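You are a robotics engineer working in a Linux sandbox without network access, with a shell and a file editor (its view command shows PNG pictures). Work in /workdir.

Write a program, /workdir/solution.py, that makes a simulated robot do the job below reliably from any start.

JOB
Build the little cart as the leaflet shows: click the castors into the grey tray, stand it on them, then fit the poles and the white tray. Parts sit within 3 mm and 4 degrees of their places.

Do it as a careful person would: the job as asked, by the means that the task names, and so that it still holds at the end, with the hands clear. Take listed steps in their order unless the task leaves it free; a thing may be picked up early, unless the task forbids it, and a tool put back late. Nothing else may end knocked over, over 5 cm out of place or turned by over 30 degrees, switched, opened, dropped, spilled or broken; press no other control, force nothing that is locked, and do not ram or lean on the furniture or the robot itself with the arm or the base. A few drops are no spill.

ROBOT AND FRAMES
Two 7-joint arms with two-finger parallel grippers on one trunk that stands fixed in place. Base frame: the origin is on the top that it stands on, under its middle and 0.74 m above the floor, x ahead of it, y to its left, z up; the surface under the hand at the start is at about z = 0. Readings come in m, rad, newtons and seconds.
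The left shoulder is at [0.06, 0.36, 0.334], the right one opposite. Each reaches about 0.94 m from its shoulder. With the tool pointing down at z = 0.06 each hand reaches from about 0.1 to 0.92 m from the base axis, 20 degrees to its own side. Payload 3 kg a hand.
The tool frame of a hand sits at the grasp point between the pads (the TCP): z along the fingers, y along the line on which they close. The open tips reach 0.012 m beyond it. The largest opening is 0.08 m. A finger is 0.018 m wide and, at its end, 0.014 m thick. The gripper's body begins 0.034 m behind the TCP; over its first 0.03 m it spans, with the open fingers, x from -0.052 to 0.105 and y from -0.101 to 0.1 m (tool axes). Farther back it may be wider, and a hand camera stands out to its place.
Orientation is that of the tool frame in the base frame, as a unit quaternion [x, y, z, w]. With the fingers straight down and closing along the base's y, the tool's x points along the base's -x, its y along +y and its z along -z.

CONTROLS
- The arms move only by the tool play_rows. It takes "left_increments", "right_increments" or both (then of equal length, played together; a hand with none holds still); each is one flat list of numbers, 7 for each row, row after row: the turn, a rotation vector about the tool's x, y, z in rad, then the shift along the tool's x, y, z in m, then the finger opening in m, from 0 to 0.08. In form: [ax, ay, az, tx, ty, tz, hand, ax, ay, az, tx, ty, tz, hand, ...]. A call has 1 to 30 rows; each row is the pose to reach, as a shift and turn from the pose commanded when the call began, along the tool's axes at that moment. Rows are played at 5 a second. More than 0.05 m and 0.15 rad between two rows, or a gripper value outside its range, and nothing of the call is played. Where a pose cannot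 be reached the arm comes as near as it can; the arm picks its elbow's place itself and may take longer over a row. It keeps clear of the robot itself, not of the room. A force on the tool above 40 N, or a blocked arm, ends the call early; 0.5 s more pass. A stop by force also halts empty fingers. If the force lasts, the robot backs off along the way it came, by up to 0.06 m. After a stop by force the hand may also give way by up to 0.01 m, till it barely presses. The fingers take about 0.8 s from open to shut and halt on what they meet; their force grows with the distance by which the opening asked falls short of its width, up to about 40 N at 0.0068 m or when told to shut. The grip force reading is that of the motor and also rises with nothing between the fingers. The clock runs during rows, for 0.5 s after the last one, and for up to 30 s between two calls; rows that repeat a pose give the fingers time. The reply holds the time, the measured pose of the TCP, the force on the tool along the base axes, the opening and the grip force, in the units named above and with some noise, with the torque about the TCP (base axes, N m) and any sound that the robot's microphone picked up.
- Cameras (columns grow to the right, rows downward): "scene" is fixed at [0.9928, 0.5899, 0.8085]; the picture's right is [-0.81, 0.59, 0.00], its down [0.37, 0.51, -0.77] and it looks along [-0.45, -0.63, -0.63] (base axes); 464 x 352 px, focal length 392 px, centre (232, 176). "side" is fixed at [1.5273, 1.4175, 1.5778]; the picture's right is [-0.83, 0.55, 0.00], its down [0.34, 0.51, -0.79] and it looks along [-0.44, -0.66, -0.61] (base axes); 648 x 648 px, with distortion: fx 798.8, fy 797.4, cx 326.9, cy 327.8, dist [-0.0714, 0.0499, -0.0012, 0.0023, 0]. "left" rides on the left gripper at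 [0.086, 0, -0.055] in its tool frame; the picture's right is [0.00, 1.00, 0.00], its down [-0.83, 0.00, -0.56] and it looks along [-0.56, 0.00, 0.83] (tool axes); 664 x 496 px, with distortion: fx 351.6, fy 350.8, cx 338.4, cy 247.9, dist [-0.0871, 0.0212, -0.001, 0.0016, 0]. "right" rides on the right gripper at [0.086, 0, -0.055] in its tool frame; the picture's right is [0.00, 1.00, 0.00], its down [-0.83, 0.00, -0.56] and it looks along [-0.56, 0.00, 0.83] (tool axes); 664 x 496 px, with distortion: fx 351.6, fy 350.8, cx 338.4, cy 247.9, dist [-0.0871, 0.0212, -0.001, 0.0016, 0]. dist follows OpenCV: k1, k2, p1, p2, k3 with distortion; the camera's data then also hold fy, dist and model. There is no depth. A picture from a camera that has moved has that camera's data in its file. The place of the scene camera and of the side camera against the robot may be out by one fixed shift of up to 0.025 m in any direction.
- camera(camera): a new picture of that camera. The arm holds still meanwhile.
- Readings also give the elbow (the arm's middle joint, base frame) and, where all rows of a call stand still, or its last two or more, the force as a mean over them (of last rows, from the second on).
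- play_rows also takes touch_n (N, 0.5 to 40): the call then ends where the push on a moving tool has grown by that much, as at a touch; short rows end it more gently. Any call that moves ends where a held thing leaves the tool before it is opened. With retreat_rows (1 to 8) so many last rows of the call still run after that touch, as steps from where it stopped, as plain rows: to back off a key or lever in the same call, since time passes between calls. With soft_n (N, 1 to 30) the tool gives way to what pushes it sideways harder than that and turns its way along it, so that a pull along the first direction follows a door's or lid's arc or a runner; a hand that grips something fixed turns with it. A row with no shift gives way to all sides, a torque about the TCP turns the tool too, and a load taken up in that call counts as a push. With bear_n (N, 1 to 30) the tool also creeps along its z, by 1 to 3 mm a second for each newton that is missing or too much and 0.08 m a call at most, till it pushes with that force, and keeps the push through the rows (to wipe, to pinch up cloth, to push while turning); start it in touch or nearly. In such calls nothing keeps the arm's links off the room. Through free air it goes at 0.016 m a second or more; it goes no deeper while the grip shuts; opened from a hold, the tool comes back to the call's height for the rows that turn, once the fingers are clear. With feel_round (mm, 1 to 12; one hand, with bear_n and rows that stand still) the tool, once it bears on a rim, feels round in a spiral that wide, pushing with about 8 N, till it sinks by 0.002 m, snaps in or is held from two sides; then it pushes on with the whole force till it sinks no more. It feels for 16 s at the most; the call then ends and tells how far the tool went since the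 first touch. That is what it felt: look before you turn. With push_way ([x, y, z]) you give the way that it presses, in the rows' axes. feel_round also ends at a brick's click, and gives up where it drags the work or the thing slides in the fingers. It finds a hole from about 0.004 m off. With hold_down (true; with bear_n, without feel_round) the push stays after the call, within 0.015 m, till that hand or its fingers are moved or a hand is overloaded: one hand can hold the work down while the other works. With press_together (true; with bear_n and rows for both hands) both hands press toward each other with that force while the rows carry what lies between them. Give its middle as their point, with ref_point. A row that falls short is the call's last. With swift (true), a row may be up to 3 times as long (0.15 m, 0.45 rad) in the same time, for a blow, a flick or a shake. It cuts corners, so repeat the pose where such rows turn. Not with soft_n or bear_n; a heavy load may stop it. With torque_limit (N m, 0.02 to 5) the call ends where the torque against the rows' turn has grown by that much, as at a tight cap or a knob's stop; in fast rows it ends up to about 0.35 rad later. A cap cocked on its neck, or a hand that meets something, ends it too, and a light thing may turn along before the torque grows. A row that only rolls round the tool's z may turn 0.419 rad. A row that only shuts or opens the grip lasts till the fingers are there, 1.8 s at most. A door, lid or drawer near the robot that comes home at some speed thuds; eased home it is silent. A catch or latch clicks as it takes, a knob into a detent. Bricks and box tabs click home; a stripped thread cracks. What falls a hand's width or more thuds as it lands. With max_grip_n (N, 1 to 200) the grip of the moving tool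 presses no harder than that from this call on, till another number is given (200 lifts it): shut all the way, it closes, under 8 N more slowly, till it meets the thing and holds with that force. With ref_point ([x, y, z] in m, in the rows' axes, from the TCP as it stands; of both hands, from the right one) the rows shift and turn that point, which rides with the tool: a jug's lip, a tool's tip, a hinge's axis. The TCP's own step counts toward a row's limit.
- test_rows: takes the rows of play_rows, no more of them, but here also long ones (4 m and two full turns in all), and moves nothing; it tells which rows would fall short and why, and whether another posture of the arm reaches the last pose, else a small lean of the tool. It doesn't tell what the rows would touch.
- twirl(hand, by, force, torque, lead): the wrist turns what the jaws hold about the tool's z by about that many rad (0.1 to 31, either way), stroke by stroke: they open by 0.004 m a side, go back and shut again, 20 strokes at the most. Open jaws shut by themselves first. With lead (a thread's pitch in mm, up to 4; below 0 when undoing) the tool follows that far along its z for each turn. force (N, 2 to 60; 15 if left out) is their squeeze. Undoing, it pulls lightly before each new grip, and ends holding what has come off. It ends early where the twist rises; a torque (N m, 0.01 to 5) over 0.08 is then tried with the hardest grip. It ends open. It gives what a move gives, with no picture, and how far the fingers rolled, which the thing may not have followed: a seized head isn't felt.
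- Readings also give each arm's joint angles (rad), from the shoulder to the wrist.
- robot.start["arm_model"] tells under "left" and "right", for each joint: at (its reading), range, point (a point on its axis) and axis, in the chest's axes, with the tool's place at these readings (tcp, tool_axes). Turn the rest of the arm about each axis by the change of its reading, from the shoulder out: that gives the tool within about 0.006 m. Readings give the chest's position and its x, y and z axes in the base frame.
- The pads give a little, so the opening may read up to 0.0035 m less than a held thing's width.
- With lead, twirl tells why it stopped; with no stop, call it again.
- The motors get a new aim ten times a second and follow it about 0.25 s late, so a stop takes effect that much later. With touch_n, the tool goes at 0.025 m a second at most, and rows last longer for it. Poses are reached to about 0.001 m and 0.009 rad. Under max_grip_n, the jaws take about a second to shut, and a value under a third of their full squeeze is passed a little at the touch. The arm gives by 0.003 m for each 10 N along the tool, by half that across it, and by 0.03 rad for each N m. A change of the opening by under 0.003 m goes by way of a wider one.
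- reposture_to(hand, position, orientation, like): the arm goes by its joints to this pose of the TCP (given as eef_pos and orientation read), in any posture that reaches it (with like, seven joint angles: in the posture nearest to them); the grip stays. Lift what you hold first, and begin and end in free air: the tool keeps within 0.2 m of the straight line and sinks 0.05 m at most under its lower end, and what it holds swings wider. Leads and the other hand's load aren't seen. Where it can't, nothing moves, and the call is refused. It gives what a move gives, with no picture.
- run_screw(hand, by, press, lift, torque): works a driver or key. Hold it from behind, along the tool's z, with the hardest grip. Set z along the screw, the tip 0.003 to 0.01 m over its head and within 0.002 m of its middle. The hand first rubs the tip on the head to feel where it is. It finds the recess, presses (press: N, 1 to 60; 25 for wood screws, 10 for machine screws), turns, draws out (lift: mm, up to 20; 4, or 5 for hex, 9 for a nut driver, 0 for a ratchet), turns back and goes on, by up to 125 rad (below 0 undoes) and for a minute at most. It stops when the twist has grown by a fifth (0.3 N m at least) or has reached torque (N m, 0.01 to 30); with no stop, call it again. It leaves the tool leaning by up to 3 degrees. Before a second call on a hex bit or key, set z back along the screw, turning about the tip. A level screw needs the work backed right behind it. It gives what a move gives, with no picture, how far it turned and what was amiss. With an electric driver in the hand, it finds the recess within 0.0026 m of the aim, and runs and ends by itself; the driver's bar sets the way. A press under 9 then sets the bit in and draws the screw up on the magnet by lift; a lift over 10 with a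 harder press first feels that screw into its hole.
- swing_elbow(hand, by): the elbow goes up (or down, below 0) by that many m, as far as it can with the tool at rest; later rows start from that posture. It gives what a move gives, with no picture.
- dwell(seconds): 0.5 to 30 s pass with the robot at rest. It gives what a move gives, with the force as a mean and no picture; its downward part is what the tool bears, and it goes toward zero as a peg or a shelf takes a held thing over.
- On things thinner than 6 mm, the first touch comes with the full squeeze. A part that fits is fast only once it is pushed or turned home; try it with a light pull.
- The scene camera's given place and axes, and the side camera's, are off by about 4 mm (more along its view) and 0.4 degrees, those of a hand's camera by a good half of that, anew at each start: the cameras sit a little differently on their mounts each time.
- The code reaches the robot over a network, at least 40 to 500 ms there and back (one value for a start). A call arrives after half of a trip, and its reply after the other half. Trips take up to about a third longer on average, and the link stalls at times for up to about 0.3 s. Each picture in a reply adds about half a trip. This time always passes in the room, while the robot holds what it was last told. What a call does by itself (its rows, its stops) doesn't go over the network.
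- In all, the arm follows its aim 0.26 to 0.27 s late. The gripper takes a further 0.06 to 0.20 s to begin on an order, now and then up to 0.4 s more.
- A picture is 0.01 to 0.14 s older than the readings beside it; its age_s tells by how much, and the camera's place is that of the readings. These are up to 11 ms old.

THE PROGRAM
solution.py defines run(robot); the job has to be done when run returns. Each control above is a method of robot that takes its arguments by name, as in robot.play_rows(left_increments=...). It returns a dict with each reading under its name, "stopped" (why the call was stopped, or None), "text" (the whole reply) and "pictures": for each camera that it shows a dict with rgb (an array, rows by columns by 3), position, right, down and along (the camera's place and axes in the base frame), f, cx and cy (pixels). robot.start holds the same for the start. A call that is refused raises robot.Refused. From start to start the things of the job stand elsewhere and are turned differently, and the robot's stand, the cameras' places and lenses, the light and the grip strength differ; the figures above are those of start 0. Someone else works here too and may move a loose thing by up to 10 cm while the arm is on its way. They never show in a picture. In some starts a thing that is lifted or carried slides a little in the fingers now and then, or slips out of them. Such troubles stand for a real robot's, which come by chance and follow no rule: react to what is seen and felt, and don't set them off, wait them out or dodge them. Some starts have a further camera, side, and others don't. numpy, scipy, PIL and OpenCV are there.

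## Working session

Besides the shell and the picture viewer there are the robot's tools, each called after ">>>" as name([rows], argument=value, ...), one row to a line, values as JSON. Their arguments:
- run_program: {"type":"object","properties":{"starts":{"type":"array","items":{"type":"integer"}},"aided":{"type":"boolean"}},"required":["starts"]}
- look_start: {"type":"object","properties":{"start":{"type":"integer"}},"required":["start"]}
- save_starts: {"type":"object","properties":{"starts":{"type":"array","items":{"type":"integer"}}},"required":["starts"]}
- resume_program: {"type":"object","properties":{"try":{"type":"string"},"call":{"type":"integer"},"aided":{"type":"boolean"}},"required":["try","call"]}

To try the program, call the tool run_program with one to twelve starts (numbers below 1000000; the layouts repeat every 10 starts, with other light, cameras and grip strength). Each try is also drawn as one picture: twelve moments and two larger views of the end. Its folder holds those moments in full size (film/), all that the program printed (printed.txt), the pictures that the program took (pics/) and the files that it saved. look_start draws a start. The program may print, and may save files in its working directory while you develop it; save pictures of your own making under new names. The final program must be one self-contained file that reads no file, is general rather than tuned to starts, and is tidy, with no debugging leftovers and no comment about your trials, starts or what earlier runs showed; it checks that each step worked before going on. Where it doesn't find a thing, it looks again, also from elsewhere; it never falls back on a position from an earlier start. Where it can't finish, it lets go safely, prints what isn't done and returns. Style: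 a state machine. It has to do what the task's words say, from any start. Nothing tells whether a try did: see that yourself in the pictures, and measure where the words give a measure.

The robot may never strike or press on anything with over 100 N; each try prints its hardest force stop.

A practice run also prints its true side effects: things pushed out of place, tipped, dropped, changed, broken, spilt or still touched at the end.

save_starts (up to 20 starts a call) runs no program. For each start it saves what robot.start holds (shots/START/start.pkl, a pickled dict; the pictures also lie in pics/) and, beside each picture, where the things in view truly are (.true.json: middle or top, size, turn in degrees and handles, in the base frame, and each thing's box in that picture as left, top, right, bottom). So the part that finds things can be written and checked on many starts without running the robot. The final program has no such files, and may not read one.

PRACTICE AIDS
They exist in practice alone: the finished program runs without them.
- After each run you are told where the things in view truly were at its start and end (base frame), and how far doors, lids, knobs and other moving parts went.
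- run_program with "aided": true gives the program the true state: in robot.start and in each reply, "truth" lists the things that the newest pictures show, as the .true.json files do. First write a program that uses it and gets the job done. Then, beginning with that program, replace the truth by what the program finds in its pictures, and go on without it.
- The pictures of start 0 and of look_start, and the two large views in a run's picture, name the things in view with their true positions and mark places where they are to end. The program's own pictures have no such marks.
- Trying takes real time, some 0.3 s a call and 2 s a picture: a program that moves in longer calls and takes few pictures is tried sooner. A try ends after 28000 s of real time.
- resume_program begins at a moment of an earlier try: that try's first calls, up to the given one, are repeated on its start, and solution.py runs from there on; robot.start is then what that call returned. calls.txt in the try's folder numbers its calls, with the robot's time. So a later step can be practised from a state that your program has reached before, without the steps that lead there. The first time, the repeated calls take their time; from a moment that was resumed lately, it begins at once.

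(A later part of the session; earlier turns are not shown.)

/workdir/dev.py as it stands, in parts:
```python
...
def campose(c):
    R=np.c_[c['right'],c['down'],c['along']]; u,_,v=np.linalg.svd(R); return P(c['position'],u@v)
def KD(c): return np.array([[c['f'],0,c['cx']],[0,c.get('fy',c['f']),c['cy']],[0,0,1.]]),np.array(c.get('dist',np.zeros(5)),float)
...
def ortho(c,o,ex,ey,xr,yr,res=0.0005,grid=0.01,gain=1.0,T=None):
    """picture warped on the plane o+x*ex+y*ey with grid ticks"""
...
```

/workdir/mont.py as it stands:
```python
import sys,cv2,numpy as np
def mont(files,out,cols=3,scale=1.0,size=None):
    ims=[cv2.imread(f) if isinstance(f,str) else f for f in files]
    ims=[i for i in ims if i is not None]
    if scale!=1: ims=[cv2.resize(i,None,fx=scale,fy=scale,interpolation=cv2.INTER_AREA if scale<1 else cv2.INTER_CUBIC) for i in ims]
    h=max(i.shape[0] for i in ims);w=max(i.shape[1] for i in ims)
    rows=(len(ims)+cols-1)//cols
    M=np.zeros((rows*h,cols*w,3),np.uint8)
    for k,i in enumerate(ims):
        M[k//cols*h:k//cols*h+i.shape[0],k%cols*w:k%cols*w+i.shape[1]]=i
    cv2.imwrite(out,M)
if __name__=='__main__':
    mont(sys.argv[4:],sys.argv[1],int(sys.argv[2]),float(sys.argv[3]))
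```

>>> run_program(starts=[0,1,2,3,4,5,6,7,8,9], aided=true)

```text
start 0: the program ran to its end; ended at 53 s after 32 calls; force stops 0; side effects: none; picture: runs/008_start0/film.png
truly, at the start (base frame, m): grey cart tray middle [0.459, -0.073, 0.021], turned 84.0 degrees; cart pole middle [0.465, -0.443, 0.099], turned 0.0 degrees; cart pole middle [0.465, -0.363, 0.099], turned 0.0 degrees; cart pole middle [0.395, -0.443, 0.099], turned 0.0 degrees; cart pole middle [0.395, -0.363, 0.099], turned 0.0 degrees; white cart tray middle [0.488, 0.26, 0.021], turned 114.0 degrees; castor middle [0.615, -0.443, 0.043], turned 90.0 degrees; castor middle [0.615, -0.363, 0.043], turned 90.0 degrees; castor middle [0.566, -0.53, 0.021], turned -118.0 degrees; castor middle [0.535, -0.363, 0.043], turned 90.0 degrees; cart parts board middle [0.51, -0.403, 0.02], turned 90.0 degrees; cart leaflet middle [0.175, -0.068, 0.133], turned 90.0 degrees
truly, at the end (base frame, m): grey cart tray middle [0.459, -0.073, 0.021], turned 84.0 degrees; cart pole middle [0.465, -0.443, 0.099], turned 0.0 degrees; cart pole middle [0.465, -0.363, 0.099], turned 0.0 degrees; cart pole middle [0.395, -0.443, 0.099], turned 0.0 degrees; cart pole middle [0.395, -0.363, 0.099], turned 0.0 degrees; white cart tray middle [0.488, 0.26, 0.021], turned 114.0 degrees; castor middle [0.615, -0.443, 0.043], turned 90.0 degrees; castor middle [0.615, -0.363, 0.043], turned 90.0 degrees; castor middle [0.566, -0.53, 0.021], turned -118.0 degrees; castor middle [0.535, -0.363, 0.043], turned 90.0 degrees; cart parts board middle [0.51, -0.403, 0.02], turned 90.0 degrees

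start 1: the program ran to its end; ended at 54 s after 36 calls; force stops 0; side effects: none; picture: runs/008_start1/film.png
truly, at the start (base frame, m): grey cart tray middle [0.5, -0.093, 0.021], turned 90.0 degrees; cart pole middle [0.465, -0.443, 0.099], turned 0.0 degrees; cart pole middle [0.465, -0.363, 0.099], turned 0.0 degrees; cart pole middle [0.395, -0.443, 0.099], turned 0.0 degrees; cart pole middle [0.395, -0.363, 0.099], turned 0.0 degrees; white cart tray middle [0.497, 0.303, 0.021], turned 136.0 degrees; castor middle [0.615, -0.443, 0.043], turned 90.0 degrees; castor middle [0.709, -0.186, 0.021], turned -6.0 degrees; castor middle [0.535, -0.443, 0.043], turned 90.0 degrees; castor middle [0.319, -0.521, 0.021], turned 83.0 degrees; cart parts board middle [0.51, -0.403, 0.02], turned 90.0 degrees
truly, at the end (base frame, m): grey cart tray middle [0.5, -0.093, 0.021], turned 90.0 degrees; cart pole middle [0.465, -0.443, 0.099], turned 0.0 degrees; cart pole middle [0.465, -0.363, 0.099], turned 0.0 degrees; cart pole middle [0.395, -0.443, 0.099], turned 0.0 degrees; cart pole middle [0.395, -0.363, 0.099], turned 0.0 degrees; white cart tray middle [0.497, 0.303, 0.021], turned 136.0 degrees; castor middle [0.615, -0.443, 0.043], turned 90.0 degrees; castor middle [0.709, -0.186, 0.021], turned -6.0 degrees; castor middle [0.535, -0.443, 0.043], turned 90.0 degrees; castor middle [0.319, -0.521, 0.021], turned 83.0 degrees; cart parts board middle [0.51, -0.403, 0.02], turned 90.0 degrees

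start 2: the program ran to its end; ended at 47 s after 28 calls; force stops 0; side effects: none; picture: runs/008_start2/film.png
truly, at the start (base frame, m): grey cart tray middle [0.483, -0.058, 0.021], turned 84.0 degrees; cart pole middle [0.465, -0.443, 0.099], turned 0.0 degrees; cart pole middle [0.465, -0.363, 0.099], turned 0.0 degrees; cart pole middle [0.395, -0.443, 0.099], turned 0.0 degrees; cart pole middle [0.395, -0.363, 0.099], turned 0.0 degrees; white cart tray middle [0.567, 0.244, 0.021], turned 4.0 degrees; castor middle [0.615, -0.443, 0.043], turned 90.0 degrees; castor middle [0.615, -0.363, 0.043], turned 90.0 degrees; castor middle [0.535, -0.443, 0.043], turned 90.0 degrees; castor middle [0.535, -0.363, 0.043], turned 90.0 degrees; cart parts board middle [0.51, -0.403, 0.02], turned 90.0 degrees
truly, at the end (base frame, m): grey cart tray middle [0.483, -0.058, 0.021], turned 84.0 degrees; cart pole middle [0.465, -0.443, 0.099], turned 0.0 degrees; cart pole middle [0.465, -0.363, 0.099], turned 0.0 degrees; cart pole middle [0.395, -0.443, 0.099], turned 0.0 degrees; cart pole middle [0.395, -0.363, 0.099], turned 0.0 degrees; white cart tray middle [0.567, 0.244, 0.021], turned 4.0 degrees; castor middle [0.615, -0.443, 0.043], turned 90.0 degrees; castor middle [0.615, -0.363, 0.043], turned 90.0 degrees; castor middle [0.535, -0.443, 0.043], turned 90.0 degrees; castor middle [0.535, -0.363, 0.043], turned 90.0 degrees; cart parts board middle [0.51, -0.403, 0.02], turned 90.0 degrees

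start 3: the program ran to its end; ended at 48 s after 36 calls; force stops 0; side effects: none; picture: runs/008_start3/film.png
truly, at the start (base frame, m): grey cart tray middle [0.489, -0.087, 0.021], turned 90.0 degrees; cart pole middle [0.465, -0.443, 0.099], turned 0.0 degrees; cart pole middle [0.465, -0.363, 0.099], turned 0.0 degrees; cart pole middle [0.395, -0.443, 0.099], turned 0.0 degrees; cart pole middle [0.395, -0.363, 0.099], turned 0.0 degrees; white cart tray middle [0.531, 0.264, 0.021], turned 124.0 degrees; castor middle [0.615, -0.443, 0.043], turned 90.0 degrees; castor middle [0.328, -0.358, 0.016], turned -99.0 degrees; castor middle [0.535, -0.443, 0.043], turned 90.0 degrees; castor middle [0.547, -0.617, 0.021], turned -146.0 degrees; cart parts board middle [0.51, -0.403, 0.02], turned 90.0 degrees; cart leaflet middle [0.161, -0.069, 0.133], turned 89.0 degrees
truly, at the end (base frame, m): grey cart tray middle [0.489, -0.087, 0.021], turned 90.0 degrees; cart pole middle [0.465, -0.443, 0.099], turned 0.0 degrees; cart pole middle [0.465, -0.363, 0.099], turned 0.0 degrees; cart pole middle [0.395, -0.443, 0.099], turned 0.0 degrees; cart pole middle [0.395, -0.363, 0.099], turned 0.0 degrees; white cart tray middle [0.531, 0.264, 0.021], turned 124.0 degrees; castor middle [0.615, -0.443, 0.043], turned 90.0 degrees; castor middle [0.328, -0.358, 0.016], turned -99.0 degrees; castor middle [0.535, -0.443, 0.043], turned 90.0 degrees; castor middle [0.547, -0.617, 0.021], turned -146.0 degrees; cart parts board middle [0.51, -0.403, 0.02], turned 90.0 degrees

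start 4: the program ran to its end; ended at 42 s after 28 calls; force stops 0; side effects: none; picture: runs/008_start4/film.png
truly, at the start (base frame, m): grey cart tray middle [0.468, -0.078, 0.021], turned 91.0 degrees; cart pole middle [0.465, -0.443, 0.099], turned 0.0 degrees; cart pole middle [0.465, -0.363, 0.099], turned 0.0 degrees; cart pole middle [0.395, -0.443, 0.099], turned 0.0 degrees; cart pole middle [0.395, -0.363, 0.099], turned 0.0 degrees; white cart tray middle [0.512, 0.326, 0.021], turned 25.0 degrees; castor middle [0.615, -0.443, 0.043], turned 90.0 degrees; castor middle [0.615, -0.363, 0.043], turned 90.0 degrees; castor middle [0.535, -0.443, 0.043], turned 90.0 degrees; castor middle [0.535, -0.363, 0.043], turned 90.0 degrees; cart parts board middle [0.51, -0.403, 0.02], turned 90.0 degrees; cart leaflet middle [0.201, -0.009, 0.133], turned 91.0 degrees
truly, at the end (base frame, m): grey cart tray middle [0.468, -0.078, 0.021], turned 91.0 degrees; cart pole middle [0.465, -0.443, 0.099], turned 0.0 degrees; cart pole middle [0.465, -0.363, 0.099], turned 0.0 degrees; cart pole middle [0.395, -0.443, 0.099], turned 0.0 degrees; cart pole middle [0.395, -0.363, 0.099], turned 0.0 degrees; white cart tray middle [0.512, 0.326, 0.021], turned 25.0 degrees; castor middle [0.615, -0.443, 0.043], turned 90.0 degrees; castor middle [0.615, -0.363, 0.043], turned 90.0 degrees; castor middle [0.535, -0.443, 0.043], turned 90.0 degrees; castor middle [0.535, -0.363, 0.043], turned 90.0 degrees; cart parts board middle [0.51, -0.403, 0.02], turned 90.0 degrees

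start 5: the program ran to its end; ended at 70 s after 36 calls; force stops 0; side effects: none; picture: runs/008_start5/film.png
truly, at the start (base frame, m): grey cart tray middle [0.459, -0.08, 0.021], turned 90.0 degrees; cart pole middle [0.465, -0.443, 0.099], turned 0.0 degrees; cart pole middle [0.465, -0.363, 0.099], turned 0.0 degrees; cart pole middle [0.395, -0.443, 0.099], turned 0.0 degrees; cart pole middle [0.395, -0.363, 0.099], turned 0.0 degrees; white cart tray middle [0.569, 0.298, 0.021], turned -114.0 degrees; castor middle [0.615, -0.443, 0.043], turned 90.0 degrees; castor middle [0.694, -0.425, 0.021], turned 179.0 degrees; castor middle [0.445, -0.504, 0.022], turned -2.0 degrees; castor middle [0.535, -0.363, 0.043], turned 90.0 degrees; cart parts board middle [0.51, -0.403, 0.02], turned 90.0 degrees; cart leaflet middle [0.185, -0.087, 0.133], turned 89.0 degrees
truly, at the end (base frame, m): grey cart tray middle [0.459, -0.08, 0.021], turned 90.0 degrees; cart pole middle [0.465, -0.443, 0.099], turned 0.0 degrees; cart pole middle [0.465, -0.363, 0.099], turned 0.0 degrees; cart pole middle [0.395, -0.443, 0.099], turned 0.0 degrees; cart pole middle [0.395, -0.363, 0.099], turned 0.0 degrees; white cart tray middle [0.569, 0.298, 0.021], turned -114.0 degrees; castor middle [0.615, -0.443, 0.043], turned 90.0 degrees; castor middle [0.694, -0.425, 0.021], turned 179.0 degrees; castor middle [0.445, -0.504, 0.022], turned -2.0 degrees; castor middle [0.535, -0.363, 0.043], turned 90.0 degrees; cart parts board middle [0.51, -0.403, 0.02], turned 90.0 degrees

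start 6: the program ran to its end; ended at 56 s after 32 calls; force stops 0; side effects: none; picture: runs/008_start6/film.png
truly, at the start (base frame, m): grey cart tray middle [0.5, -0.093, 0.021], turned 90.0 degrees; cart pole middle [0.465, -0.443, 0.099], turned 0.0 degrees; cart pole middle [0.465, -0.363, 0.099], turned 0.0 degrees; cart pole middle [0.395, -0.443, 0.099], turned 0.0 degrees; cart pole middle [0.395, -0.363, 0.099], turned 0.0 degrees; white cart tray middle [0.446, 0.237, 0.021], turned 9.0 degrees; castor middle [0.615, -0.443, 0.043], turned 90.0 degrees; castor middle [0.615, -0.363, 0.043], turned 90.0 degrees; castor middle [0.365, -0.616, 0.021], turned 133.0 degrees; castor middle [0.535, -0.363, 0.043], turned 90.0 degrees; cart parts board middle [0.51, -0.403, 0.02], turned 90.0 degrees; cart leaflet middle [0.17, -0.046, 0.133], turned 90.0 degrees
truly, at the end (base frame, m): grey cart tray middle [0.5, -0.093, 0.021], turned 90.0 degrees; cart pole middle [0.465, -0.443, 0.099], turned 0.0 degrees; cart pole middle [0.465, -0.363, 0.099], turned 0.0 degrees; cart pole middle [0.395, -0.443, 0.099], turned 0.0 degrees; cart pole middle [0.395, -0.363, 0.099], turned 0.0 degrees; white cart tray middle [0.446, 0.237, 0.021], turned 9.0 degrees; castor middle [0.615, -0.443, 0.043], turned 90.0 degrees; castor middle [0.615, -0.363, 0.043], turned 90.0 degrees; castor middle [0.365, -0.616, 0.021], turned 133.0 degrees; castor middle [0.535, -0.363, 0.043], turned 90.0 degrees; cart parts board middle [0.51, -0.403, 0.02], turned 90.0 degrees

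start 7: the program ran to its end; ended at 50 s after 36 calls; force stops 0; side effects: none; picture: runs/008_start7/film.png
truly, at the start (base frame, m): grey cart tray middle [0.471, -0.125, 0.021], turned 88.0 degrees; cart pole middle [0.465, -0.493, 0.099], turned 0.0 degrees; cart pole middle [0.465, -0.413, 0.099], turned 0.0 degrees; cart pole middle [0.395, -0.493, 0.099], turned 0.0 degrees; cart pole middle [0.395, -0.413, 0.099], turned 0.0 degrees; white cart tray middle [0.464, 0.212, 0.021], turned -176.0 degrees; castor middle [0.615, -0.493, 0.043], turned 90.0 degrees; castor middle [0.571, -0.332, 0.021], turned 82.0 degrees; castor middle [0.535, -0.493, 0.043], turned 90.0 degrees; castor middle [0.449, -0.553, 0.022], turned -5.0 degrees; cart parts board middle [0.51, -0.453, 0.02], turned 90.0 degrees
truly, at the end (base frame, m): grey cart tray middle [0.471, -0.125, 0.021], turned 88.0 degrees; cart pole middle [0.465, -0.493, 0.099], turned 0.0 degrees; cart pole middle [0.465, -0.413, 0.099], turned 0.0 degrees; cart pole middle [0.395, -0.493, 0.099], turned 0.0 degrees; cart pole middle [0.395, -0.413, 0.099], turned 0.0 degrees; white cart tray middle [0.464, 0.212, 0.021], turned -176.0 degrees; castor middle [0.615, -0.493, 0.043], turned 90.0 degrees; castor middle [0.571, -0.332, 0.021], turned 82.0 degrees; castor middle [0.535, -0.493, 0.043], turned 90.0 degrees; castor middle [0.449, -0.553, 0.022], turned -5.0 degrees; cart parts board middle [0.51, -0.453, 0.02], turned 90.0 degrees

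start 8: the program ran to its end; ended at 50 s after 32 calls; force stops 0; side effects: none; picture: runs/008_start8/film.png
truly, at the start (base frame, m): grey cart tray middle [0.469, -0.074, 0.021], turned 88.0 degrees; cart pole middle [0.465, -0.443, 0.099], turned 0.0 degrees; cart pole middle [0.465, -0.363, 0.099], turned 0.0 degrees; cart pole middle [0.395, -0.443, 0.099], turned 0.0 degrees; cart pole middle [0.395, -0.363, 0.099], turned 0.0 degrees; white cart tray middle [0.573, 0.276, 0.021], turned -81.0 degrees; castor middle [0.615, -0.443, 0.043], turned 90.0 degrees; castor middle [0.615, -0.363, 0.043], turned 90.0 degrees; castor middle [0.535, -0.443, 0.043], turned 90.0 degrees; castor middle [0.559, -0.554, 0.021], turned -120.0 degrees; cart parts board middle [0.51, -0.403, 0.02], turned 90.0 degrees; cart leaflet middle [0.213, 0.02, 0.133], turned 94.0 degrees
truly, at the end (base frame, m): grey cart tray middle [0.469, -0.074, 0.021], turned 88.0 degrees; cart pole middle [0.465, -0.443, 0.099], turned 0.0 degrees; cart pole middle [0.465, -0.363, 0.099], turned 0.0 degrees; cart pole middle [0.395, -0.443, 0.099], turned 0.0 degrees; cart pole middle [0.395, -0.363, 0.099], turned 0.0 degrees; white cart tray middle [0.573, 0.276, 0.021], turned -81.0 degrees; castor middle [0.615, -0.443, 0.043], turned 90.0 degrees; castor middle [0.615, -0.363, 0.043], turned 90.0 degrees; castor middle [0.535, -0.443, 0.043], turned 90.0 degrees; castor middle [0.559, -0.554, 0.021], turned -120.0 degrees; cart parts board middle [0.51, -0.403, 0.02], turned 90.0 degrees

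start 9: the program ran to its end; ended at 49 s after 32 calls; force stops 0; side effects: none; picture: runs/008_start9/film.png
truly, at the start (base frame, m): grey cart tray middle [0.474, -0.077, 0.021], turned 87.0 degrees; cart pole middle [0.465, -0.443, 0.099], turned 0.0 degrees; cart pole middle [0.465, -0.363, 0.099], turned 0.0 degrees; cart pole middle [0.395, -0.443, 0.099], turned 0.0 degrees; cart pole middle [0.395, -0.363, 0.099], turned 0.0 degrees; white cart tray middle [0.513, 0.248, 0.021], turned -100.0 degrees; castor middle [0.615, -0.443, 0.043], turned 90.0 degrees; castor middle [0.615, -0.363, 0.043], turned 90.0 degrees; castor middle [0.535, -0.443, 0.043], turned 90.0 degrees; castor middle [0.366, -0.599, 0.021], turned 131.0 degrees; cart parts board middle [0.51, -0.403, 0.02], turned 90.0 degrees; cart leaflet middle [0.186, -0.062, 0.133], turned 90.0 degrees
truly, at the end (base frame, m): grey cart tray middle [0.474, -0.077, 0.021], turned 87.0 degrees; cart pole middle [0.465, -0.443, 0.099], turned 0.0 degrees; cart pole middle [0.465, -0.363, 0.099], turned 0.0 degrees; cart pole middle [0.395, -0.443, 0.099], turned 0.0 degrees; cart pole middle [0.395, -0.363, 0.099], turned 0.0 degrees; white cart tray middle [0.513, 0.248, 0.021], turned -100.0 degrees; castor middle [0.615, -0.443, 0.043], turned 90.0 degrees; castor middle [0.615, -0.363, 0.043], turned 90.0 degrees; castor middle [0.535, -0.443, 0.043], turned 90.0 degrees; castor middle [0.366, -0.599, 0.021], turned 131.0 degrees; cart parts board middle [0.51, -0.403, 0.02], turned 90.0 degrees
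```

```bash
cd /workdir
python3 - <<'E'
from dev import *
from mont import mont
ims=[]
for s in (1,3,5):
    log=pickle.load(open(f'runs/008_start{s}/log.pkl','rb'))
    ims+=[log[i]['pic']['rgb'][...,::-1] for i in (2,3,0,1)]
mont(ims,'v/a.png',4,0.7)
ims=[]
for s in (0,1,3,5,6,7,9):
    log=pickle.load(open(f'runs/008_start{s}/log.pkl','rb'))
    th=[]
    for l in log:
        for t in l['truth']:
            if t['name']=='castor' and t['tilt']>5 and t['centre'] not in [a['centre'] for a in th]: th.append(t)
    for t in th:
        ls=[l for l in log if l['tag']=='castor']
        ls.sort(key=lambda l:np.linalg.norm(l['pic']['position'][:2]-np.array(t['centre'][:2])))
        for l in ls[:2]:
            im=ortho(l['pic'],t['centre'],[0,1,0],[1,0,0],(-0.05,0.05),(-0.05,0.05),res=0.0005,grid=0)
            cv2.putText(im,f"{s} y{t['yaw']} t{t['tilt']}",(2,12),0,0.45,(0,255,255)); ims.append(im)
mont(ims,'v/b.png',8)
E
```

```text
(no output)
```

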